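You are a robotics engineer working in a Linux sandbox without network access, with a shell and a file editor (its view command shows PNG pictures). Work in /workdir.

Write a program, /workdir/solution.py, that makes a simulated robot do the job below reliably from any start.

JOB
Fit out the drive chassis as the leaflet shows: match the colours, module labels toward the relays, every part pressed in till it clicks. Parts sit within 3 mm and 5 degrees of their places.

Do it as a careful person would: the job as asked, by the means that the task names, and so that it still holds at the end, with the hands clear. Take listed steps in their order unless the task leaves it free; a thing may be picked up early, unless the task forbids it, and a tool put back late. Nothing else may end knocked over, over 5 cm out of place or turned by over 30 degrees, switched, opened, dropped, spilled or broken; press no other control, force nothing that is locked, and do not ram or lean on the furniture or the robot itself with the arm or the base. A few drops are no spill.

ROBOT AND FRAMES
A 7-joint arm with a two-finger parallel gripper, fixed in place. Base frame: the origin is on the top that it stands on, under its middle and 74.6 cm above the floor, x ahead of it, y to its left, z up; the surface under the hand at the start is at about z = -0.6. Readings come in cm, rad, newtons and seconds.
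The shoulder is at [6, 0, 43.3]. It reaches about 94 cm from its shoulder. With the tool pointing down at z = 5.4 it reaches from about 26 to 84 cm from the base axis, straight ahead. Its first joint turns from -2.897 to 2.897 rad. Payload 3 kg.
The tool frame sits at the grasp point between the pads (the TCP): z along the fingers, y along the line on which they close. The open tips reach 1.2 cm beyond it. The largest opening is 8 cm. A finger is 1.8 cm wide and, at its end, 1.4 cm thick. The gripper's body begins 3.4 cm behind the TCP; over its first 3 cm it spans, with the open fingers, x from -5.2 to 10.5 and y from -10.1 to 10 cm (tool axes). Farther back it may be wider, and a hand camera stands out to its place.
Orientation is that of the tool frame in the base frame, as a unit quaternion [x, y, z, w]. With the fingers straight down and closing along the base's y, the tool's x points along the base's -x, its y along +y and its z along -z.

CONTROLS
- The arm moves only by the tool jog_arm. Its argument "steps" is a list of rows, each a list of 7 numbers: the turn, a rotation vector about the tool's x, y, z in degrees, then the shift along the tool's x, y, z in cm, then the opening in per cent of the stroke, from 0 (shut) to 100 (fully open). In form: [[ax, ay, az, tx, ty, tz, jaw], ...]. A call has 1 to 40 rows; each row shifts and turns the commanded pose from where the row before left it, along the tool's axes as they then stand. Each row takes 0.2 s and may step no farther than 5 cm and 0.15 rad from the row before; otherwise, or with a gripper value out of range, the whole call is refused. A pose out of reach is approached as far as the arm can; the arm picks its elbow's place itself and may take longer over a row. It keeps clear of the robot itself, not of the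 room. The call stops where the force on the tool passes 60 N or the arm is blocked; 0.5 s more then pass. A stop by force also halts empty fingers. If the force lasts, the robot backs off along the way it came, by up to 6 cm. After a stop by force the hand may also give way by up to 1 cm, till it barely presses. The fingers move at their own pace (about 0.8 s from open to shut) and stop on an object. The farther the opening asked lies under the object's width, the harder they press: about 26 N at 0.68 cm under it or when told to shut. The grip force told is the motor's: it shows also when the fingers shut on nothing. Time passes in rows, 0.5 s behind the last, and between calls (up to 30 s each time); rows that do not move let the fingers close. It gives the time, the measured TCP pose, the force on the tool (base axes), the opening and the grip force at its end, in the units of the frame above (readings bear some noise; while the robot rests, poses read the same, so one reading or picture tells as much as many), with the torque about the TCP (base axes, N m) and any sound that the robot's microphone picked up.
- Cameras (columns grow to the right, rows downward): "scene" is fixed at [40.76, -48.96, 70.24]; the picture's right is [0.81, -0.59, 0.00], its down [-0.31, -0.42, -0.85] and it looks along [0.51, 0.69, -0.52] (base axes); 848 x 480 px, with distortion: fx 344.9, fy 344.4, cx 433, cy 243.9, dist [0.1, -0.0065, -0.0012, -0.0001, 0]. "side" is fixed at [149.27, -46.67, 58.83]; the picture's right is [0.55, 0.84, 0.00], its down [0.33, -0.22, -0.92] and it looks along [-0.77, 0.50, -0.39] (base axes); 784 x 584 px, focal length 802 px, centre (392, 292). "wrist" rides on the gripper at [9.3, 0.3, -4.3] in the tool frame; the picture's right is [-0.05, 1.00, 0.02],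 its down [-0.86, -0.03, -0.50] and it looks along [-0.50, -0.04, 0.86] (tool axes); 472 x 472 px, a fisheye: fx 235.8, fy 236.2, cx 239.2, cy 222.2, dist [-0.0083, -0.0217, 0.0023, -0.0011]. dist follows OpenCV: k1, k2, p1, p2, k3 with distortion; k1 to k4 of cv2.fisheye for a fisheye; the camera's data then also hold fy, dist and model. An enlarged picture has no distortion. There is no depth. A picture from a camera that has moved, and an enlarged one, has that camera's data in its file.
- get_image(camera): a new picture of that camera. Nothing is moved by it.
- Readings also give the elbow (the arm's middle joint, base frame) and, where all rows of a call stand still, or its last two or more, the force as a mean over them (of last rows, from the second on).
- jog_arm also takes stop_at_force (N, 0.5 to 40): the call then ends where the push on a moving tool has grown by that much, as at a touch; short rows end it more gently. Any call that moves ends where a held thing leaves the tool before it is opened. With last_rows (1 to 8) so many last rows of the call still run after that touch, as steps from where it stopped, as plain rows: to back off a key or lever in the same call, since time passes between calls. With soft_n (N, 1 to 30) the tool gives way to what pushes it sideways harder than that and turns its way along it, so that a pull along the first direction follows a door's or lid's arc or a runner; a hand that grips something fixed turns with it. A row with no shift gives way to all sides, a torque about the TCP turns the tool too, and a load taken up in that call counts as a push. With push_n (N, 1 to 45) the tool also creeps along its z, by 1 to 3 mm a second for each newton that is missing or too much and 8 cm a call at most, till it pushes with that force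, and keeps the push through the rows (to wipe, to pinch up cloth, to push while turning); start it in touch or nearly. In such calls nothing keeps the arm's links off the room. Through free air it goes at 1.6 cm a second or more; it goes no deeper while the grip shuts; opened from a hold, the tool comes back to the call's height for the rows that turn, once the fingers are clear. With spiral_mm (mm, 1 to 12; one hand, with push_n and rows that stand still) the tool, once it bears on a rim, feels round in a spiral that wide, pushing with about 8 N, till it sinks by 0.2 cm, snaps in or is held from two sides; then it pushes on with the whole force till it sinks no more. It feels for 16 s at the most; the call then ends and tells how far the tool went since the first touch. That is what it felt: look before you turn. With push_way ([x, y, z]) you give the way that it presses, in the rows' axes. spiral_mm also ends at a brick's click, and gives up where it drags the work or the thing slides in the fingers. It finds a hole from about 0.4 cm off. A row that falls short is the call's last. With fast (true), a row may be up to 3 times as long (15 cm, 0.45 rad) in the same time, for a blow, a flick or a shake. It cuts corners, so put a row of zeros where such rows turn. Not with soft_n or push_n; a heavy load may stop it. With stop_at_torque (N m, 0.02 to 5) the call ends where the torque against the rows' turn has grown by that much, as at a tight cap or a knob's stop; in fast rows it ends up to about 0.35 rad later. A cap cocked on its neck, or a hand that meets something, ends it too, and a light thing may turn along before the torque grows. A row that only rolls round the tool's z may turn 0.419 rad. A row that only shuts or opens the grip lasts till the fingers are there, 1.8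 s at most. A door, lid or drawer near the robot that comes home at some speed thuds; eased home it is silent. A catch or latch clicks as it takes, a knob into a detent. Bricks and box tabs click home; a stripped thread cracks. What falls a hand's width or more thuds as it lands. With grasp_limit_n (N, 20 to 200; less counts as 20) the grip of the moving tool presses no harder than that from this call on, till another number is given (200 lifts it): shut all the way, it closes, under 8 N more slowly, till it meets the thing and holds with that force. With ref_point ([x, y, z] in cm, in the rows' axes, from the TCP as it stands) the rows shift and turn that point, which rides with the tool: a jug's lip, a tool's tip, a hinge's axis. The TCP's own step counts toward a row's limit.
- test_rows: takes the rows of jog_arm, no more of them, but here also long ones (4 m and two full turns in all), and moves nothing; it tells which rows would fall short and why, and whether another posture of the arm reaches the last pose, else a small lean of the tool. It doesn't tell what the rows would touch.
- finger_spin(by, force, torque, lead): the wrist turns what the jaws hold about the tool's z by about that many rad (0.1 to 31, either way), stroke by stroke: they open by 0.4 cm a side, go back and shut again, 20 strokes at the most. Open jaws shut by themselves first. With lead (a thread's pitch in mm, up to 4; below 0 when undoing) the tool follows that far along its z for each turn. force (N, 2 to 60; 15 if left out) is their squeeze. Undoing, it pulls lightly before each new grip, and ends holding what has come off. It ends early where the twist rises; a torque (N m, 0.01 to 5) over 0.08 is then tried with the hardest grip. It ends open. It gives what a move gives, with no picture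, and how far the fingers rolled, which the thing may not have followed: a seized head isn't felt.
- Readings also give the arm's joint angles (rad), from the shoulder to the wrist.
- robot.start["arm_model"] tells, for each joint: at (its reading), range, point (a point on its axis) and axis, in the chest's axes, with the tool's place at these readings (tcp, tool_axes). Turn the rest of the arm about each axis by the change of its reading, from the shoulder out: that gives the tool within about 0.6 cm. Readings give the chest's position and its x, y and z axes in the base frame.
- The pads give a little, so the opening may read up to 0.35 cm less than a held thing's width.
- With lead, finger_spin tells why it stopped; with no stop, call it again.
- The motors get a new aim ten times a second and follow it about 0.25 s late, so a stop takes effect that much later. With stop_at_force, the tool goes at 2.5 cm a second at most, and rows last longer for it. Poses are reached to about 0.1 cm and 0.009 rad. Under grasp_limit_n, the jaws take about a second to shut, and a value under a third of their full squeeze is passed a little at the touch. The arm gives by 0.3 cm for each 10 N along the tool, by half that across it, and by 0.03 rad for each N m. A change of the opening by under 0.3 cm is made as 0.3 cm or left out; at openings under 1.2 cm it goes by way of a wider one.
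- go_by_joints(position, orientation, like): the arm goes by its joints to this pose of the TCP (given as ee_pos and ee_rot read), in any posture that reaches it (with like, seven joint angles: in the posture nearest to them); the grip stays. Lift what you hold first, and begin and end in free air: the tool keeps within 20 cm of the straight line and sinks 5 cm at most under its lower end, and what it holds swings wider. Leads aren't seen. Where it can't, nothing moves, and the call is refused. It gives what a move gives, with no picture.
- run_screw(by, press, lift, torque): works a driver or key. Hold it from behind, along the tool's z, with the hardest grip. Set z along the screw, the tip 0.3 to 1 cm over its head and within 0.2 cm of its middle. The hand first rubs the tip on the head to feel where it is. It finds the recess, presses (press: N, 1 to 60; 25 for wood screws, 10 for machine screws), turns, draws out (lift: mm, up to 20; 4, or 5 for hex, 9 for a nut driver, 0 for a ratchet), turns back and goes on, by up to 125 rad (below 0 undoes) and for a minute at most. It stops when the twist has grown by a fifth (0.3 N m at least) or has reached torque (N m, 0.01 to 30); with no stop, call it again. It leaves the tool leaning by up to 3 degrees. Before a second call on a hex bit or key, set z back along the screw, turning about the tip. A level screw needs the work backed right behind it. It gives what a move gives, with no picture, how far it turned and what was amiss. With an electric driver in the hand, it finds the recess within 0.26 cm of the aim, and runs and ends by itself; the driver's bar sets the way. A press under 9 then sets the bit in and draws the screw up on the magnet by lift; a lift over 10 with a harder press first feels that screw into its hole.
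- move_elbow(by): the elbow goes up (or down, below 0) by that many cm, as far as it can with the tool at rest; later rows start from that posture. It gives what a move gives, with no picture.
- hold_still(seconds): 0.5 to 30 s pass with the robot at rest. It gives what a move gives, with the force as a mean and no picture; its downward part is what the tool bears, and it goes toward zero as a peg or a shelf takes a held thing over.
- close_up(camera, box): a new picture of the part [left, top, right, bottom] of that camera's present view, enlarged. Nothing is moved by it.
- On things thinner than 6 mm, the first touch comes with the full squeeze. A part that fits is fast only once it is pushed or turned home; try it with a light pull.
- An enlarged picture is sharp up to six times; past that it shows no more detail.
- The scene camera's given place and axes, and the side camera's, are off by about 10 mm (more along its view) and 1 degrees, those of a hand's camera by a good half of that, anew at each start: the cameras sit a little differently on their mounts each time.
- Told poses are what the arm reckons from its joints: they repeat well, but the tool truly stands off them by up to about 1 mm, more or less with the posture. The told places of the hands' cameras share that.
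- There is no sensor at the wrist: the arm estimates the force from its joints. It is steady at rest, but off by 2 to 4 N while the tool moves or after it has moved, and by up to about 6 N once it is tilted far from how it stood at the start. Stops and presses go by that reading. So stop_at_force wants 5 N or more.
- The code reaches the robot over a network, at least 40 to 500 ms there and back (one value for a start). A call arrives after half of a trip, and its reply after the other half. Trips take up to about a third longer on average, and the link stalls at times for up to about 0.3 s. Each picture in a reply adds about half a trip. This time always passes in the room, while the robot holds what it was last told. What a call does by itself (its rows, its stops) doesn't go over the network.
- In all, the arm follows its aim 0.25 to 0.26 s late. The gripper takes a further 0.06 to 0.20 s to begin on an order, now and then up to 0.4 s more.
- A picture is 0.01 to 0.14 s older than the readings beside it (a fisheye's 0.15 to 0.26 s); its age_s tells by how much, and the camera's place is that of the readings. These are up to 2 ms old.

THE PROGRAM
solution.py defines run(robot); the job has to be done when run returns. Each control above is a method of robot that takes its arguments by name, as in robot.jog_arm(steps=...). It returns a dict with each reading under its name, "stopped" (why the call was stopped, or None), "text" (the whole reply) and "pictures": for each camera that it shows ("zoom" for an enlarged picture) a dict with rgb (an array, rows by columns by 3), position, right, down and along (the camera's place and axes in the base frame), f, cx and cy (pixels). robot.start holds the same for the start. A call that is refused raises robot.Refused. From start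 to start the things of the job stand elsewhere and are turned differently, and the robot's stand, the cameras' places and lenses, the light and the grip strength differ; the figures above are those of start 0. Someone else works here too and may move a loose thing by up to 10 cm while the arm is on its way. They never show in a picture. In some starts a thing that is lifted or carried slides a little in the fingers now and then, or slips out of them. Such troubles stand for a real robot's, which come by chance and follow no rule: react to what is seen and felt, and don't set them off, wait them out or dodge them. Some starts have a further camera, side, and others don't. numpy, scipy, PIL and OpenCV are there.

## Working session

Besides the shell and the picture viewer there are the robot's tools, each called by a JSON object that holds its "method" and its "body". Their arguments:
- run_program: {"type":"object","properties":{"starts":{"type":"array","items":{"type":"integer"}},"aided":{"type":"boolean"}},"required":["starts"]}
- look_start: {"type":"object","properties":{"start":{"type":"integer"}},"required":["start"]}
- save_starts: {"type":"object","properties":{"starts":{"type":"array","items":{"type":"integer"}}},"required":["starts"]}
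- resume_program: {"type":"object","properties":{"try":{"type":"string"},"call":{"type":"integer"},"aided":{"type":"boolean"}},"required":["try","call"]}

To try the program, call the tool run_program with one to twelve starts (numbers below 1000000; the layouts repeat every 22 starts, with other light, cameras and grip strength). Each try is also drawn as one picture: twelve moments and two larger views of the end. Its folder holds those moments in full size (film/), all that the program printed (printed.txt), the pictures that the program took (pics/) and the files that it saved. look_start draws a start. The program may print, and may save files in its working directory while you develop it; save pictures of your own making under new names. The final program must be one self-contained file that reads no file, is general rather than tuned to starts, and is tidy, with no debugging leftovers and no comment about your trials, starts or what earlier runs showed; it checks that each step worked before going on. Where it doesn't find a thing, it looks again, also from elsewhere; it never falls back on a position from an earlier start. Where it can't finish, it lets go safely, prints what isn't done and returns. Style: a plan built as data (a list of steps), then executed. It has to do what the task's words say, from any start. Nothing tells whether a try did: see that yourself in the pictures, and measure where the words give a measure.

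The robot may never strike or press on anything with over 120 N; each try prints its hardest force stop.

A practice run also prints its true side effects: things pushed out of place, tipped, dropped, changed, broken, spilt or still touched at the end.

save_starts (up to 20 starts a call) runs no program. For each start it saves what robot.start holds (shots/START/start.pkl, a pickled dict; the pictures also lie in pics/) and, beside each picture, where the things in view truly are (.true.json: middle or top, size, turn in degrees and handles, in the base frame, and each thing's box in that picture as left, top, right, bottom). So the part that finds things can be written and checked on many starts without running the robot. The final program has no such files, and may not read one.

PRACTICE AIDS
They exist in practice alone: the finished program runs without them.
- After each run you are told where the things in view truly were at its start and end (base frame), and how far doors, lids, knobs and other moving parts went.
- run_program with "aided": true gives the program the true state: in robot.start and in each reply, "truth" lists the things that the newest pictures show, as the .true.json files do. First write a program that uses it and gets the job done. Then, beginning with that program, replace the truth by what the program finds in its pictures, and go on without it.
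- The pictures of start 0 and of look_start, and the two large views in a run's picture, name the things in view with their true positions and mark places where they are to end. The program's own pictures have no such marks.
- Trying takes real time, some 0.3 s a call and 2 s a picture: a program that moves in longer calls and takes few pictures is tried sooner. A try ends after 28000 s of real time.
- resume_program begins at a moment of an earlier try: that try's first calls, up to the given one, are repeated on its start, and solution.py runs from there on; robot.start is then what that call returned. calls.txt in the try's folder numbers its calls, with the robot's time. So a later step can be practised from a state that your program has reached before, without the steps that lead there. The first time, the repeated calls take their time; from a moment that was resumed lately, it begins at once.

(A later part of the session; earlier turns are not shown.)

{"method": "run_program", "body": {"starts": [276,277,278,279,280,281,282,371,284,285,286,290]}}

```text
start 276: the program ran to its end; ended at 2228 s after 1386 calls; force stops 1, the hardest at 64 N; side effects: none; picture: runs/035_start276/film.png
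truly, at the start (base frame, cm): drive chassis middle [40.7, 43.4, 1.9], turned 124.0 degrees; white power module middle [51.0, 13.2, 3.7], turned 116.0 degrees; orange drive module middle [61.3, 39.2, 0.9], turned 66.0 degrees; yellow drive module middle [61.8, 18.4, 3.7], turned 116.0 degrees; teal drive module middle [37.3, 19.5, 2.0], turned -143.0 degrees; white terminal plug middle [40.3, 71.6, 0.4], turned -165.0 degrees; orange terminal plug middle [27.9, 79.6, 0.4], turned 165.0 degrees; yellow terminal plug middle [23.1, 62.9, 2.1], turned -64.0 degrees; teal terminal plug middle [38.6, 60.3, 0.4], turned 129.0 degrees; plug-in relay middle [30.9, 53.8, 0.7], turned -127.0 degrees; plug-in relay middle [17.3, 72.9, 0.7], turned 19.0 degrees; plug-in relay middle [18.2, 47.0, 0.7], turned -36.0 degrees; red flat fuse middle [14.2, 62.4, 2.2], turned -64.0 degrees; blue flat fuse middle [-1.1, 51.1, 0.1], turned 2.0 degrees; clock battery middle [11.5, 64.4, 3.2], turned -160.0 degrees; chassis module board middle [54.6, 19.5, 0.6], turned 116.0 degrees
truly, at the end (base frame, cm): drive chassis middle [40.7, 43.4, 1.9], turned 124.0 degrees; white power module middle [42.3, 34.7, 4.3], turned 124.0 degrees; orange drive module middle [39.3, 39.2, 4.3], turned 124.0 degrees; yellow drive module middle [36.3, 43.7, 4.3], turned 124.0 degrees; teal drive module middle [33.2, 48.2, 4.3], turned 124.0 degrees; white terminal plug middle [41.3, 34.0, 7.8], turned -56.0 degrees; orange terminal plug middle [38.3, 38.5, 7.9], turned 124.0 degrees; yellow terminal plug middle [35.2, 43.0, 7.9], turned -56.0 degrees; teal terminal plug middle [32.2, 47.5, 7.9], turned -56.0 degrees; plug-in relay middle [44.8, 45.5, 3.3], turned 124.0 degrees; plug-in relay middle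 [47.1, 42.1, 3.3], turned -55.0 degrees; plug-in relay middle [49.4, 38.7, 3.3], turned -56.0 degrees; red flat fuse middle [42.8, 48.6, 2.9], turned -56.0 degrees; blue flat fuse middle [41.2, 51.0, 2.9], turned 124.0 degrees; clock battery middle [39.3, 53.7, 2.9], turned 166.0 degrees
All parts are in.

start 277: the program ran to its end; ended at 1507 s after 1107 calls; force stops 0; side effects: none; picture: runs/035_start277/film.png
truly, at the start (base frame, cm): drive chassis middle [55.2, 4.1, 1.5], turned 114.0 degrees; white power module middle [48.0, -29.7, 3.4], turned 108.0 degrees; orange drive module middle [65.5, -10.3, 2.3], turned 83.0 degrees; yellow drive module middle [68.9, -34.9, 0.5], turned 91.0 degrees; teal drive module middle [33.1, -25.4, 0.5], turned -168.0 degrees; white terminal plug middle [66.1, 23.8, 0.0], turned 157.0 degrees; orange terminal plug middle [62.3, 41.7, 0.0], turned 69.0 degrees; yellow terminal plug middle [53.0, 29.9, 1.7], turned -88.0 degrees; teal terminal plug middle [60.4, 23.9, 1.7], turned -90.0 degrees; plug-in relay middle [52.9, 24.0, 2.5], turned -90.0 degrees; plug-in relay middle [51.4, 41.5, 0.3], turned 179.0 degrees; plug-in relay middle [40.6, 41.5, 0.3], turned -179.0 degrees; red flat fuse middle [36.5, 34.0, -0.3], turned 3.0 degrees; blue flat fuse middle [44.6, 28.9, 1.8], turned -90.0 degrees; clock battery middle [44.9, 39.1, 2.8], turned 51.0 degrees; chassis module board middle [52.5, -23.9, 0.2], turned 108.0 degrees
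truly, at the end (base frame, cm): drive chassis middle [55.2, 4.1, 1.5], turned 114.0 degrees; white power module middle [55.4, -4.9, 3.9], turned 115.0 degrees; orange drive module middle [53.1, 0.1, 3.9], turned 114.0 degrees; yellow drive module middle [50.8, 5.2, 3.9], turned 115.0 degrees; teal drive module middle [48.5, 10.2, 3.9], turned 115.0 degrees; white terminal plug middle [54.2, -5.4, 7.6], turned -65.0 degrees; orange terminal plug middle [51.9, -0.4, 7.6], turned 114.0 degrees; yellow terminal plug middle [49.6, 4.7, 7.6], turned -66.0 degrees; teal terminal plug middle [47.3, 9.7, 7.6], turned -66.0 degrees; plug-in relay middle [59.7, 5.6, 3.0], turned -66.0 degrees; plug-in relay middle [61.5, 1.8, 3.0], turned 114.0 degrees; plug-in relay middle [63.2, -2.0, 3.0], turned 114.0 degrees; red flat fuse middle [58.2, 9.0, 2.5], turned 114.0 degrees; blue flat fuse middle [56.9, 11.7, 2.5], turned -65.0 degrees; clock battery middle [55.6, 14.8, 2.5], turned -103.0 degrees
relay K1: the held thing left the tool; the commanded pose is now the measured one
All parts are in.

start 278: the program ran to its end; ended at 2367 s after 1406 calls; force stops 0; side effects: none; picture: runs/035_start278/film.png
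truly, at the start (base frame, cm): drive chassis middle [57.8, 26.9, 2.1], turned 29.0 degrees; white power module middle [41.2, -7.6, 1.1], turned 34.0 degrees; orange drive module middle [71.7, 6.2, 1.1], turned -79.0 degrees; yellow drive module middle [63.1, -4.1, 3.9], turned 102.0 degrees; teal drive module middle [49.7, 1.4, 3.9], turned 102.0 degrees; white terminal plug middle [62.3, 57.6, 0.7], turned 173.0 degrees; orange terminal plug middle [57.4, 61.8, 0.7], turned 5.0 degrees; yellow terminal plug middle [46.7, 51.6, 2.3], turned -76.0 degrees; teal terminal plug middle [59.2, 53.2, 0.7], turned -8.0 degrees; plug-in relay middle [46.8, 38.3, 0.9], turned -86.0 degrees; plug-in relay middle [45.3, 57.2, 3.1], turned -76.0 degrees; plug-in relay middle [31.4, 46.7, 0.9], turned 112.0 degrees; red flat fuse middle [40.9, 64.5, 0.4], turned -26.0 degrees; blue flat fuse middle [39.0, 48.7, 2.4], turned -76.0 degrees; clock battery middle [37.5, 57.7, 3.4], turned -40.0 degrees; chassis module board middle [56.4, -1.3, 0.9], turned 102.0 degrees
truly, at the end (base frame, cm): drive chassis middle [57.8, 26.9, 2.1], turned 29.0 degrees; white power module middle [49.0, 26.0, 4.5], turned 29.0 degrees; orange drive module middle [53.7, 28.6, 4.5], turned 29.0 degrees; yellow drive module middle [58.4, 31.2, 4.5], turned 29.0 degrees; teal drive module middle [63.1, 33.9, 4.5], turned 29.0 degrees; white terminal plug middle [65.7, 61.9, 0.7], turned 171.0 degrees; orange terminal plug middle [53.1, 29.7, 8.0], turned 29.0 degrees; yellow terminal plug middle [57.8, 32.3, 8.1], turned 29.0 degrees; teal terminal plug middle [62.5, 34.9, 8.0], turned 29.0 degrees; plug-in relay middle [56.0, 20.6, 3.6], turned 29.0 degrees; plug-in relay middle [59.5, 22.6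, 3.6], turned -151.0 degrees; plug-in relay middle [52.4, 18.6, 3.6], turned -151.0 degrees; red flat fuse middle [62.7, 24.3, 3.1], turned 29.0 degrees; blue flat fuse middle [65.2, 25.7, 3.1], turned -151.0 degrees; clock battery middle [68.1, 27.3, 3.1], turned -110.0 degrees; chassis module board middle [56.4, -1.3, 0.9], turned 102.0 degrees
white plug: it doesn't lie where it did
white plug: there is no way to take it
white plug: there is no way to take it
white plug: there is no way to take it
white plug: there is no way to take it
white plug: there is no way to take it
white plug: there is no way to take it
white plug: there is no way to take it
white plug: there is no way to take it
white plug: there is no way to take it
white plug: there is no way to take it
relay K2: stopped in row 6: the held thing left the tool; the commanded pose is now the measured one
battery: the held thing left the tool; the commanded pose is now the measured one
white plug: there is no way to take it
white plug: there is no way to take it
white plug: there is no way to take it
white plug: there is no way to take it
white plug: there is no way to take it
white plug: there is no way to take it
white plug: there is no way to take it
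white plug: there is no way to take it
white plug: there is no way to take it
white plug: there is no way to take it
white plug: there is no way to take it
Not done: white plug

start 279: the program ran to its end; ended at 1855 s after 1394 calls; force stops 4, the hardest at 76 N; side effects: none; picture: runs/035_start279/film.png
truly, at the start (base frame, cm): drive chassis middle [55.2, 15.0, 2.3], turned -163.0 degrees; white power module middle [47.6, -23.1, 3.7], turned -180.0 degrees; orange drive module middle [73.2, -4.3, 1.9], turned -24.0 degrees; yellow drive module middle [64.5, 3.6, 1.3], turned -96.0 degrees; teal drive module middle [38.6, -11.4, 2.3], turned -174.0 degrees; white terminal plug middle [64.8, 31.4, 0.8], turned 180.0 degrees; orange terminal plug middle [67.6, 34.3, 0.8], turned -105.0 degrees; yellow terminal plug middle [50.3, 37.9, 2.5], turned -83.0 degrees; teal terminal plug middle [63.1, 41.6, 0.8], turned -173.0 degrees; plug-in relay middle [51.1, 32.0, 3.3], turned -78.0 degrees; plug-in relay middle [49.5, 43.8, 3.3], turned -83.0 degrees; plug-in relay middle [35.2, 27.2, 1.1], turned 116.0 degrees; red flat fuse middle [38.5, 53.0, 0.5], turned 40.0 degrees; blue flat fuse middle [27.8, 39.1, 0.5], turned 168.0 degrees; clock battery middle [39.1, 44.8, 3.7], turned -140.0 degrees; chassis plug board middle [48.8, 37.7, 1.0], turned 97.0 degrees
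truly, at the end (base frame, cm): drive chassis middle [55.2, 15.0, 2.3], turned -163.0 degrees; white power module middle [64.3, 14.0, 4.8], turned -163.0 degrees; orange drive module middle [58.9, 12.4, 4.8], turned -163.0 degrees; yellow drive module middle [53.5, 10.8, 4.8], turned -163.0 degrees; teal drive module middle [48.2, 9.1, 4.8], turned -163.0 degrees; white terminal plug middle [64.6, 12.8, 8.4], turned -163.0 degrees; orange terminal plug middle [59.3, 11.1, 8.4], turned -163.0 degrees; yellow terminal plug middle [53.9, 9.5, 8.5], turned -162.0 degrees; teal terminal plug middle [48.6, 7.8, 8.4], turned -163.0 degrees; plug-in relay middle [58.4, 21.0, 3.8], turned -163.0 degrees; plug-in relay middle [54.4, 19.8, 3.8], turned 17.0 degrees; plug-in relay middle [62.4, 22.2, 3.8], turned -163.0 degrees; red flat fuse middle [50.8, 18.7, 3.3], turned -163.0 degrees; blue flat fuse middle [47.9, 17.8, 3.3], turned -163.0 degrees; clock battery middle [44.6, 16.8, 3.3], turned 145.0 degrees; chassis module board middle [56.5, -11.5, 1.0], turned 88.0 degrees
All parts are in.

start 280: the program ran to its end; ended at 2223 s after 1765 calls; force stops 0; side effects: none; picture: runs/035_start280/film.png
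truly, at the start (base frame, cm): drive chassis middle [43.5, 38.7, 1.3], turned -133.0 degrees; white power module middle [50.0, 16.9, 3.2], turned 133.0 degrees; orange drive module middle [71.3, 12.6, 0.4], turned -48.0 degrees; yellow drive module middle [67.2, 34.4, 0.4], turned 121.0 degrees; teal drive module middle [55.5, 10.9, 3.2], turned 133.0 degrees; white terminal plug middle [31.9, 71.1, -0.1], turned -134.0 degrees; orange terminal plug middle [41.8, 63.3, -0.1], turned -104.0 degrees; yellow terminal plug middle [26.2, 56.9, 1.6], turned -50.0 degrees; teal terminal plug middle [43.4, 59.0, -0.1], turned 123.0 degrees; plug-in relay middle [30.0, 52.5, 2.3], turned -55.0 degrees; plug-in relay middle [22.4, 61.3, 2.3], turned -50.0 degrees; plug-in relay middle [9.6, 57.8, 0.2], turned -141.0 degrees; red flat fuse middle [15.8, 44.6, -0.4], turned 134.0 degrees; blue flat fuse middle [27.5, 43.2, -0.4], turned 40.0 degrees; clock battery middle [17.7, 56.0, 2.7], turned 102.0 degrees; chassis module board middle [57.1, 18.0, 0.1], turned 133.0 degrees
truly, at the end (base frame, cm): drive chassis middle [43.5, 38.7, 1.3], turned -133.0 degrees; white power module middle [51.6, 42.3, 3.8], turned -133.0 degrees; orange drive module middle [48.0, 38.3, 3.8], turned -133.0 degrees; yellow drive module middle [44.3, 34.3, 3.8], turned -133.0 degrees; teal drive module middle [40.6, 30.3, 3.8], turned -133.0 degrees; white terminal plug middle [52.6, 41.4, 7.3], turned -133.0 degrees; orange terminal plug middle [48.9, 37.5, 7.3], turned 47.0 degrees; yellow terminal plug middle [45.2, 33.4, 7.3], turned -133.0 degrees; teal terminal plug middle [41.4, 29.5, 7.4], turned -132.0 degrees; plug-in relay middle [40.5, 42.3, 2.8], turned -132.0 degrees; plug-in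 relay middle [43.3, 45.3, 2.8], turned 48.0 degrees; plug-in relay middle [46.0, 48.3, 2.8], turned -133.0 degrees; red flat fuse middle [38.0, 39.6, 2.3], turned 47.0 degrees; blue flat fuse middle [36.0, 37.4, 2.3], turned -133.0 degrees; clock battery middle [33.8, 35.0, 2.3], turned 74.0 degrees
orange plug: the held thing left the tool; the commanded pose is now the measured one
orange plug: the held thing left the tool; the commanded pose is now the measured one
relay K3: the held thing left the tool; the commanded pose is now the measured one
red fuse: the held thing left the tool; the commanded pose is now the measured one
battery: it has slid too far in the fingers
battery: it has slid too far in the fingers
battery: it has slid too far in the fingers
All parts are in.

start 281: the program ran to its end; ended at 1738 s after 1285 calls; force stops 1, the hardest at 68 N; side effects: none; picture: runs/035_start281/film.png
truly, at the start (base frame, cm): drive chassis middle [38.8, 39.9, 2.0], turned -57.0 degrees; white power module middle [56.5, 7.2, 1.0], turned 129.0 degrees; orange drive module middle [61.1, 31.5, 1.0], turned -45.0 degrees; yellow drive module middle [70.5, 19.3, 1.0], turned -167.0 degrees; teal drive module middle [42.4, 6.3, 1.0], turned -145.0 degrees; white terminal plug middle [35.5, 62.6, 0.6], turned 107.0 degrees; orange terminal plug middle [32.7, 66.3, 0.6], turned 48.0 degrees; yellow terminal plug middle [13.5, 68.6, 0.6], turned -72.0 degrees; teal terminal plug middle [31.2, 73.1, 0.6], turned -45.0 degrees; plug-in relay middle [24.0, 55.7, 2.9], turned -51.0 degrees; plug-in relay middle [16.9, 64.4, 2.9], turned 125.0 degrees; plug-in relay middle [17.9, 50.7, 2.9], turned -51.0 degrees; red flat fuse middle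 [24.0, 47.7, 0.3], turned -28.0 degrees; blue flat fuse middle [19.4, 44.4, 0.3], turned -48.0 degrees; clock battery middle [8.7, 59.5, 3.2], turned 170.0 degrees; chassis module board middle [51.5, 19.3, 0.8], turned 132.0 degrees
truly, at the end (base frame, cm): drive chassis middle [38.8, 39.9, 2.0], turned -57.0 degrees; white power module middle [37.4, 48.2, 4.3], turned -57.0 degrees; orange drive module middle [40.2, 43.9, 4.3], turned -57.0 degrees; yellow drive module middle [43.0, 39.5, 4.3], turned -57.0 degrees; teal drive module middle [45.8, 35.1, 4.3], turned -57.0 degrees; white terminal plug middle [38.4, 48.9, 7.7], turned -58.0 degrees; orange terminal plug middle [41.2, 44.5, 7.7], turned 122.0 degrees; yellow terminal plug middle [43.9, 40.1, 7.7], turned -58.0 degrees; teal terminal plug middle [46.8, 35.8, 7.7], turned -57.0 degrees; plug-in relay middle [30.5, 44.5, 3.4], turned -57.0 degrees; plug-in relay middle [34.7, 38.0, 3.4], turned -58.0 degrees; plug-in relay middle [32.6, 41.2, 3.4], turned 123.0 degrees; red flat fuse middle [36.6, 35.0, 2.9], turned -57.0 degrees; blue flat fuse middle [38.2, 32.7, 3.0], turned -58.0 degrees; clock battery middle [39.9, 30.0, 2.9], turned 144.0 degrees
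All parts are in.

start 282: the program ran to its end; ended at 1900 s after 1160 calls; force stops 0; side effects: none; picture: runs/035_start282/film.png
truly, at the start (base frame, cm): drive chassis middle [45.7, 37.3, 1.8], turned -138.0 degrees; white power module middle [39.9, 7.7, 0.8], turned 21.0 degrees; orange drive module middle [56.8, 24.6, 0.8], turned -54.0 degrees; yellow drive module middle [66.2, 9.8, 3.7], turned 120.0 degrees; teal drive module middle [46.4, 19.2, 0.8], turned 106.0 degrees; white terminal plug middle [40.5, 64.7, 0.3], turned -23.0 degrees; orange terminal plug middle [45.1, 56.7, 0.3], turned -13.0 degrees; yellow terminal plug middle [23.9, 59.4, 2.0], turned 134.0 degrees; teal terminal plug middle [31.5, 72.5, 0.3], turned -137.0 degrees; plug-in relay middle [28.4, 55.5, 2.8], turned -41.0 degrees; plug-in relay middle [19.4, 63.3, 2.8], turned -41.0 degrees; plug-in relay middle [22.8, 49.1, 2.8], turned -41.0 degrees; red flat fuse middle [11.7, 66.7, 0.0], turned 118.0 degrees; blue flat fuse middle [28.4, 44.3, 0.0], turned 35.0 degrees; clock battery middle [11.7, 58.6, 3.2], turned -13.0 degrees; drive chassis leaflet middle [18.4, 17.0, 12.8], turned 120.0 degrees
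truly, at the end (base frame, cm): drive chassis middle [45.7, 37.3, 1.8], turned -138.0 degrees; white power module middle [54.3, 40.3, 4.3], turned -138.0 degrees; orange drive module middle [50.2, 36.5, 4.3], turned -138.0 degrees; yellow drive module middle [46.0, 32.9, 4.3], turned -138.0 degrees; teal drive module middle [41.9, 29.1, 4.3], turned -138.0 degrees; white terminal plug middle [55.2, 39.3, 7.9], turned 42.0 degrees; orange terminal plug middle [51.0, 35.6, 7.9], turned -138.0 degrees; yellow terminal plug middle [46.9, 31.9, 7.9], turned 41.0 degrees; teal terminal plug middle [42.7, 28.2, 7.9], turned -138.0 degrees; plug-in relay middle [49.2, 46.9, 3.3], turned -138.0 degrees; plug-in relay middle [46.1, 44.1, 3.3], turned 43.0 degrees; plug-in relay middle [43.0, 41.3, 3.3], turned 42.0 degrees; red flat fuse middle [40.2, 38.8, 2.8], turned 41.0 degrees; blue flat fuse middle [37.9, 36.8, 2.8], turned 41.0 degrees; clock battery middle [35.4, 34.5, 2.8], turned -89.0 degrees
white module: the held thing left the tool; the commanded pose is now the measured one
All parts are in.

start 371: the program ran to its end; ended at 2027 s after 1290 calls; force stops 1, the hardest at 60 N; side effects: none; picture: runs/035_start371/film.png
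truly, at the start (base frame, cm): drive chassis middle [52.5, 30.8, 1.9], turned -127.0 degrees; white power module middle [80.3, 43.1, 3.2], turned -118.0 degrees; orange drive module middle [70.8, 44.2, 3.8], turned -120.0 degrees; yellow drive module middle [47.7, 51.0, 1.0], turned -34.0 degrees; teal drive module middle [60.4, 50.1, 3.8], turned -120.0 degrees; white terminal plug middle [24.0, 15.2, 0.5], turned -35.0 degrees; orange terminal plug middle [33.8, 25.0, 0.5], turned -154.0 degrees; yellow terminal plug middle [35.9, 10.5, 2.2], turned -115.0 degrees; teal terminal plug middle [30.3, 28.3, 0.5], turned 173.0 degrees; plug-in relay middle [45.3, 19.3, 0.8], turned -29.0 degrees; plug-in relay middle [33.6, 5.1, 2.9], turned 67.0 degrees; plug-in relay middle [47.2, -4.6, 0.8], turned 51.0 degrees; red flat fuse middle [43.2, -6.9, 0.2], turned 73.0 degrees; blue flat fuse middle [38.1, -5.1, 0.2], turned -113.0 degrees; clock battery middle [41.2, 2.9, 3.3], turned -19.0 degrees; chassis plug board middle [37.2, 9.9, 0.7], turned -113.0 degrees
truly, at the end (base frame, cm): drive chassis middle [52.4, 30.8, 1.9], turned -127.0 degrees; white power module middle [60.2, 35.1, 4.4], turned -127.0 degrees; orange drive module middle [56.8, 30.8, 4.4], turned -127.0 degrees; yellow drive module middle [53.6, 26.5, 4.4], turned -127.0 degrees; teal drive module middle [50.3, 22.1, 4.4], turned -127.0 degrees; white terminal plug middle [61.2, 34.4, 7.9], turned -126.0 degrees; orange terminal plug middle [57.9, 30.1, 7.9], turned -127.0 degrees; yellow terminal plug middle [54.6, 25.7, 7.9], turned -127.0 degrees; teal terminal plug middle [51.4, 21.4, 7.9], turned -127.0 degrees; plug-in relay middle [49.1, 34.0, 3.4], turned 53.0 degrees; plug-in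 relay middle [54.0, 40.5, 3.4], turned 53.0 degrees; plug-in relay middle [51.5, 37.3, 3.4], turned 53.0 degrees; red flat fuse middle [46.8, 31.1, 2.9], turned -126.0 degrees; blue flat fuse middle [45.1, 28.8, 2.9], turned -127.0 degrees; clock battery middle [43.1, 26.2, 2.9], turned -166.0 degrees; drive chassis leaflet middle [70.0, 10.1, 13.0], turned -127.0 degrees
battery: it has slid too far in the fingers
All parts are in.

start 284: the program ran to its end; ended at 1738 s after 1246 calls; force stops 3, the hardest at 60 N; side effects: none; picture: runs/035_start284/film.png
truly, at the start (base frame, cm): drive chassis middle [56.5, 19.7, 1.8], turned 105.0 degrees; white power module middle [53.9, -9.6, 3.6], turned 102.0 degrees; orange drive module middle [63.8, 1.3, 3.6], turned 104.0 degrees; yellow drive module middle [73.7, 3.8, 0.8], turned 35.0 degrees; teal drive module middle [49.7, -22.0, 0.8], turned 75.0 degrees; white terminal plug middle [62.4, 56.0, 0.3], turned -166.0 degrees; orange terminal plug middle [66.0, 52.5, 0.3], turned 76.0 degrees; yellow terminal plug middle [51.5, 44.3, 2.0], turned 101.0 degrees; teal terminal plug middle [64.6, 47.3, 0.3], turned 177.0 degrees; plug-in relay middle [52.5, 38.5, 2.8], turned -80.0 degrees; plug-in relay middle [50.5, 50.1, 2.8], turned -80.0 degrees; plug-in relay middle [35.7, 37.2, 0.6], turned -47.0 degrees; red flat fuse middle [33.8, 50.6, 0.0], turned 29.0 degrees; blue flat fuse middle [42.3, 55.3, 0.0], turned -28.0 degrees; clock battery middle [43.3, 49.0, 3.1], turned -34.0 degrees; drive chassis leaflet middle [26.3, 15.4, 12.8], turned 100.0 degrees
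truly, at the end (base frame, cm): drive chassis middle [56.5, 19.7, 1.8], turned 105.0 degrees; white power module middle [55.2, 10.8, 4.2], turned 105.0 degrees; orange drive module middle [53.8, 16.2, 4.2], turned 105.0 degrees; yellow drive module middle [52.4, 21.5, 4.2], turned 105.0 degrees; teal drive module middle [51.0, 26.8, 4.2], turned 105.0 degrees; white terminal plug middle [54.0, 10.5, 7.8], turned -75.0 degrees; orange terminal plug middle [52.6, 15.8, 7.8], turned 106.0 degrees; yellow terminal plug middle [51.2, 21.1, 7.8], turned 105.0 degrees; teal terminal plug middle [49.8, 26.5, 7.8], turned 106.0 degrees; plug-in relay middle [62.3, 16.4, 3.2], turned -75.0 degrees; plug-in relay middle [61.3, 20.3, 3.3], turned 105.0 degrees; plug-in relay middle [63.3, 12.4, 3.3], turned 105.0 degrees; red flat fuse middle [60.3, 24.0, 2.8], turned 105.0 degrees; blue flat fuse middle [59.6, 26.8, 2.8], turned 105.0 degrees; clock battery middle [58.7, 30.0, 2.8], turned -59.0 degrees
All parts are in.

start 285: the program ran to its end; ended at 1709 s after 1285 calls; force stops 5, the hardest at 90 N; side effects: none; picture: runs/035_start285/film.png
truly, at the start (base frame, cm): drive chassis middle [57.3, 27.0, 1.9], turned 0.0 degrees; white power module middle [47.8, -6.8, 3.7], turned 102.0 degrees; orange drive module middle [55.5, 10.9, 1.6], turned 96.0 degrees; yellow drive module middle [70.5, 4.6, 1.0], turned 111.0 degrees; teal drive module middle [46.2, 0.8, 3.7], turned 102.0 degrees; white terminal plug middle [61.8, 61.9, 0.5], turned -21.0 degrees; orange terminal plug middle [57.9, 39.7, 0.5], turned -87.0 degrees; yellow terminal plug middle [54.1, 50.4, 2.1], turned -90.0 degrees; teal terminal plug middle [66.8, 50.7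, 0.5], turned -168.0 degrees; plug-in relay middle [54.1, 44.8, 2.8], turned -90.0 degrees; plug-in relay middle [54.0, 56.0, 2.8], turned -90.0 degrees; plug-in relay middle [46.2, 44.8, 2.8], turned -90.0 degrees; red flat fuse middle [38.8, 40.8, 0.2], turned 92.0 degrees; blue flat fuse middle [38.3, 44.1, 0.2], turned -101.0 degrees; clock battery middle [47.2, 57.0, 3.2], turned 109.0 degrees; chassis module board middle [52.7, -1.8, 0.7], turned 102.0 degrees
truly, at the end (base frame, cm): drive chassis middle [57.2, 27.0, 1.9], turned 0.0 degrees; white power module middle [49.4, 30.4, 4.2], turned -1.0 degrees; orange drive module middle [54.6, 30.4, 4.2], turned -1.0 degrees; yellow drive module middle [59.8, 30.3, 4.2], turned 0.0 degrees; teal drive module middle [65.0, 30.3, 4.2], turned -1.0 degrees; white terminal plug middle [49.5, 31.6, 7.6], turned 179.0 degrees; orange terminal plug middle [54.7, 31.6, 7.6], turned 179.0 degrees; yellow terminal plug middle [59.9, 31.5, 7.6], turned 0.0 degrees; teal terminal plug middle [65.0, 31.5, 7.6], turned 179.0 degrees; plug-in relay middle [48.8, 22.6, 3.3], turned 0.0 degrees; plug-in relay middle [52.7, 22.6, 3.3], turned 179.0 degrees; plug-in relay middle [56.6, 22.5, 3.3], turned 179.0 degrees; red flat fuse middle [60.2, 22.5, 2.8], turned -1.0 degrees; blue flat fuse middle [62.9, 22.5, 2.9], turned -1.0 degrees; clock battery middle [66.1, 22.5, 2.8], turned 179.0 degrees
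All parts are in.

start 286: the program ran to its end; ended at 2499 s after 1529 calls; force stops 1, the hardest at 60 N; side effects: none; picture: runs/035_start286/film.png
truly, at the start (base frame, cm): drive chassis middle [50.7, 13.8, 1.6], turned 103.0 degrees; white power module middle [11.6, 36.5, 0.6], turned -36.0 degrees; orange drive module middle [31.2, 6.9, 0.6], turned 25.0 degrees; yellow drive module middle [34.8, 18.2, 0.6], turned 168.0 degrees; teal drive module middle [30.2, 39.4, 0.6], turned -84.0 degrees; white terminal plug middle [65.1, 0.9, 0.1], turned -105.0 degrees; orange terminal plug middle [79.7, 3.9, 1.8], turned -7.0 degrees; yellow terminal plug middle [64.1, 18.5, 0.1], turned -146.0 degrees; teal terminal plug middle [73.6, -1.4, 0.1], turned 140.0 degrees; plug-in relay middle [87.6, 13.8, 0.4], turned 105.0 degrees; plug-in relay middle [80.9, 11.1, 2.6], turned 171.0 degrees; plug-in relay middle [79.6, 29.2, 0.4], turned -130.0 degrees; red flat fuse middle [71.8, 29.7, -0.1], turned 170.0 degrees; blue flat fuse middle [67.9, 30.6, -0.1], turned -97.0 degrees; clock battery middle [82.5, 21.2, 2.9], turned -165.0 degrees
truly, at the end (base frame, cm): drive chassis middle [50.7, 13.8, 1.6], turned 103.0 degrees; white power module middle [49.3, 5.1, 4.0], turned 104.0 degrees; orange drive module middle [48.0, 10.3, 4.0], turned 103.0 degrees; yellow drive module middle [46.8, 15.6, 4.0], turned 103.0 degrees; teal drive module middle [45.5, 20.9, 4.0], turned 103.0 degrees; white terminal plug middle [48.1, 4.8, 7.5], turned 103.0 degrees; orange terminal plug middle [46.8, 10.1, 7.6], turned -77.0 degrees; yellow terminal plug middle [45.5, 15.3, 7.6], turned 103.0 degrees; teal terminal plug middle [44.2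, 20.6, 7.7], turned 103.0 degrees; plug-in relay middle [55.4, 14.3, 3.1], turned 103.0 degrees; plug-in relay middle [56.3, 10.3, 3.1], turned 103.0 degrees; plug-in relay middle [57.3, 6.4, 3.1], turned -76.0 degrees; red flat fuse middle [54.6, 17.9, 2.6], turned -77.0 degrees; blue flat fuse middle [53.9, 20.7, 2.6], turned -76.0 degrees; clock battery middle [53.1, 23.9, 2.6], turned 69.0 degrees
All parts are in.

start 290: the program ran to its end; ended at 2723 s after 1448 calls; force stops 0; side effects: none; picture: runs/035_start290/film.png
truly, at the start (base frame, cm): drive chassis middle [52.6, 19.7, 1.3], turned 111.0 degrees; white power module middle [44.9, -22.1, 0.3], turned -97.0 degrees; orange drive module middle [59.6, -18.1, 0.3], turned -116.0 degrees; yellow drive module middle [69.9, 3.8, 0.3], turned -122.0 degrees; teal drive module middle [39.5, 5.0, 0.9], turned 119.0 degrees; white terminal plug middle [54.9, 36.4, -0.2], turned -92.0 degrees; orange terminal plug middle [60.6, 49.4, -0.2], turned -122.0 degrees; yellow terminal plug middle [49.0, 32.9, -0.2], turned 4.0 degrees; teal terminal plug middle [58.8, 44.5, -0.2], turned -166.0 degrees; plug-in relay middle [46.9, 40.4, 2.2], turned -79.0 degrees; plug-in relay middle [40.5, 56.8, 0.1], turned -148.0 degrees; plug-in relay middle [38.3, 32.6, 0.1], turned 177.0 degrees; red flat fuse middle [28.7, 51.0, -0.5], turned 30.0 degrees; blue flat fuse middle [31.1, 40.1, -0.5], turned -74.0 degrees; clock battery middle [38.6, 51.1, 2.6], turned 118.0 degrees; drive chassis leaflet middle [22.9, 15.5, 12.3], turned 101.0 degrees
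truly, at the end (base frame, cm): drive chassis middle [52.6, 19.7, 1.3], turned 111.0 degrees; white power module middle [52.2, 11.0, 3.7], turned 110.0 degrees; orange drive module middle [50.3, 16.0, 3.7], turned 110.0 degrees; yellow drive module middle [48.4, 21.0, 3.7], turned 111.0 degrees; teal drive module middle [46.6, 26.1, 3.7], turned 110.0 degrees; white terminal plug middle [51.1, 10.5, 7.2], turned -70.0 degrees; orange terminal plug middle [49.2, 15.5, 7.2], turned -70.0 degrees; yellow terminal plug middle [47.2, 20.6, 7.2], turned 110.0 degrees; teal terminal plug middle [45.4, 25.6, 7.2], turned -70.0 degrees; plug-in relay middle [57.1, 20.8, 2.7], turned -69.0 degrees; plug-in relay middle [59.9, 13.2, 2.8], turned 111.0 degrees; plug-in relay middle [58.6, 17.0, 2.7], turned -70.0 degrees; red flat fuse middle [55.9, 24.2, 2.2], turned 110.0 degrees; blue flat fuse middle [54.8, 26.9, 2.2], turned 111.0 degrees; clock battery middle [53.7, 30.0, 2.2], turned 149.0 degrees
All parts are in.
```

```bash
cd /workdir && cmp solution.py dev/final_035.py && echo same && wc solution.py && ls runs | tail -14 && ls runs/035_start290 && cat runs/035_start278/printed.txt
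```

```text
same
  2481  15092 126044 solution.py
034_start327
034_start349
035_start276
035_start277
035_start278
035_start279
035_start280
035_start281
035_start282
035_start284
035_start285
035_start286
035_start290
035_start371
calls.txt
film
film.png
pics
printed.txt
solution.py
white plug: it doesn't lie where it did
white plug: there is no way to take it
white plug: there is no way to take it
white plug: there is no way to take it
white plug: there is no way to take it
white plug: there is no way to take it
white plug: there is no way to take it
white plug: there is no way to take it
white plug: there is no way to take it
white plug: there is no way to take it
white plug: there is no way to take it
relay K2: stopped in row 6: the held thing left the tool; the commanded pose is now the measured one
battery: the held thing left the tool; the commanded pose is now the measured one
white plug: there is no way to take it
white plug: there is no way to take it
white plug: there is no way to take it
white plug: there is no way to take it
white plug: there is no way to take it
white plug: there is no way to take it
white plug: there is no way to take it
white plug: there is no way to take it
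white plug: there is no way to take it
white plug: there is no way to take it
white plug: there is no way to take it
Not done: white plug
```

View /workdir/runs/035_start290/film.png

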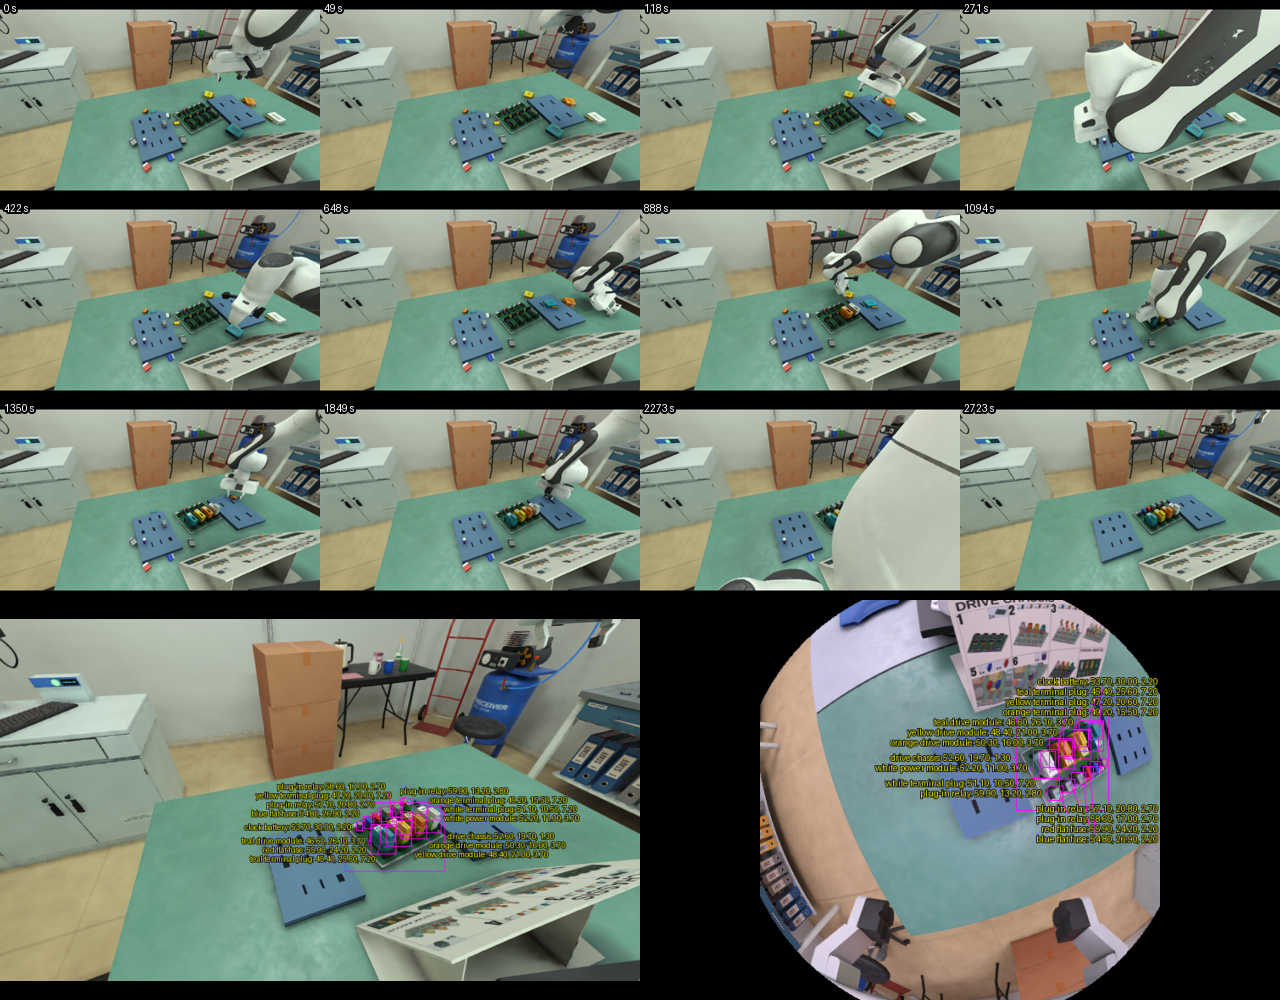

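```bash
cd /workdir && for s in 276 277 278 279 280 281 282 371 284 285 286 290; do echo "$s: $(ls -d runs/*_start$s | tr '\n' ' ') shots: $(ls -d shots/$s 2>/dev/null) same: $(cmp -s runs/035_start$s/solution.py solution.py && echo yes)"; done; for s in 276 277 279 280 281 282 371 284 285 286 290; do echo "== $s"; cat runs/035_start$s/printed.txt; done; grep -nE "open\(|pickle|truth|np\.load|imread|imwrite" solution.py
```

```text
276: runs/035_start276  shots:  same: yes
277: runs/035_start277  shots:  same: yes
278: runs/035_start278  shots:  same: yes
279: runs/035_start279  shots:  same: yes
280: runs/035_start280  shots:  same: yes
281: runs/035_start281  shots:  same: yes
282: runs/035_start282  shots:  same: yes
371: runs/035_start371  shots:  same: yes
284: runs/035_start284  shots:  same: yes
285: runs/035_start285  shots:  same: yes
286: runs/035_start286  shots:  same: yes
290: runs/035_start290  shots:  same: yes
== 276
All parts are in.
== 277
relay K1: the held thing left the tool; the commanded pose is now the measured one
All parts are in.
== 279
All parts are in.
== 280
orange plug: the held thing left the tool; the commanded pose is now the measured one
orange plug: the held thing left the tool; the commanded pose is now the measured one
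relay K3: the held thing left the tool; the commanded pose is now the measured one
red fuse: the held thing left the tool; the commanded pose is now the measured one
battery: it has slid too far in the fingers
battery: it has slid too far in the fingers
battery: it has slid too far in the fingers
All parts are in.
== 281
All parts are in.
== 282
white module: the held thing left the tool; the commanded pose is now the measured one
All parts are in.
== 371
battery: it has slid too far in the fingers
All parts are in.
== 284
All parts are in.
== 285
All parts are in.
== 286
All parts are in.
== 290
All parts are in.
```

View /workdir/runs/035_start278/film.png

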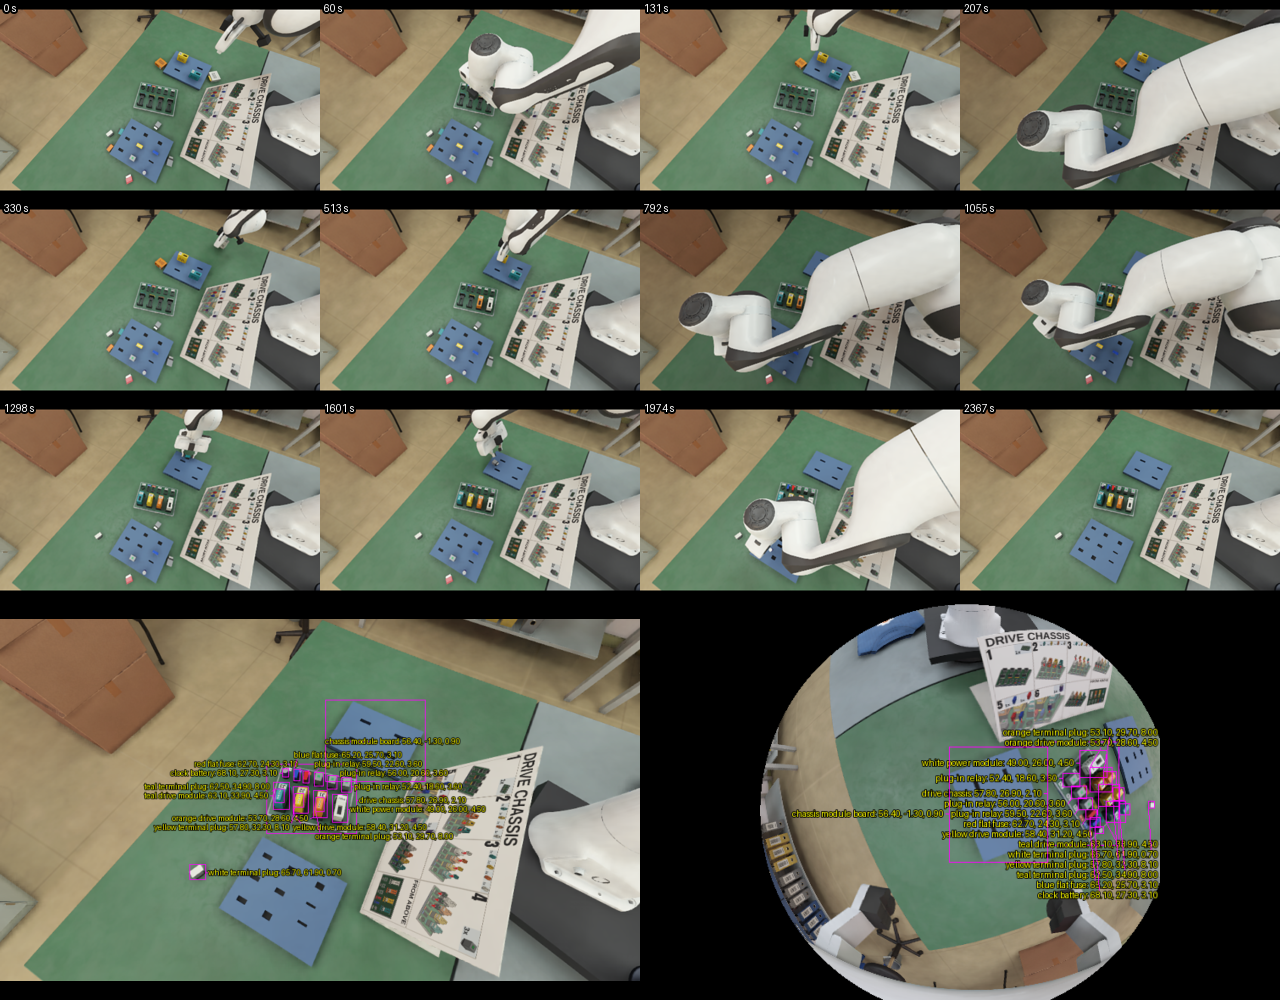

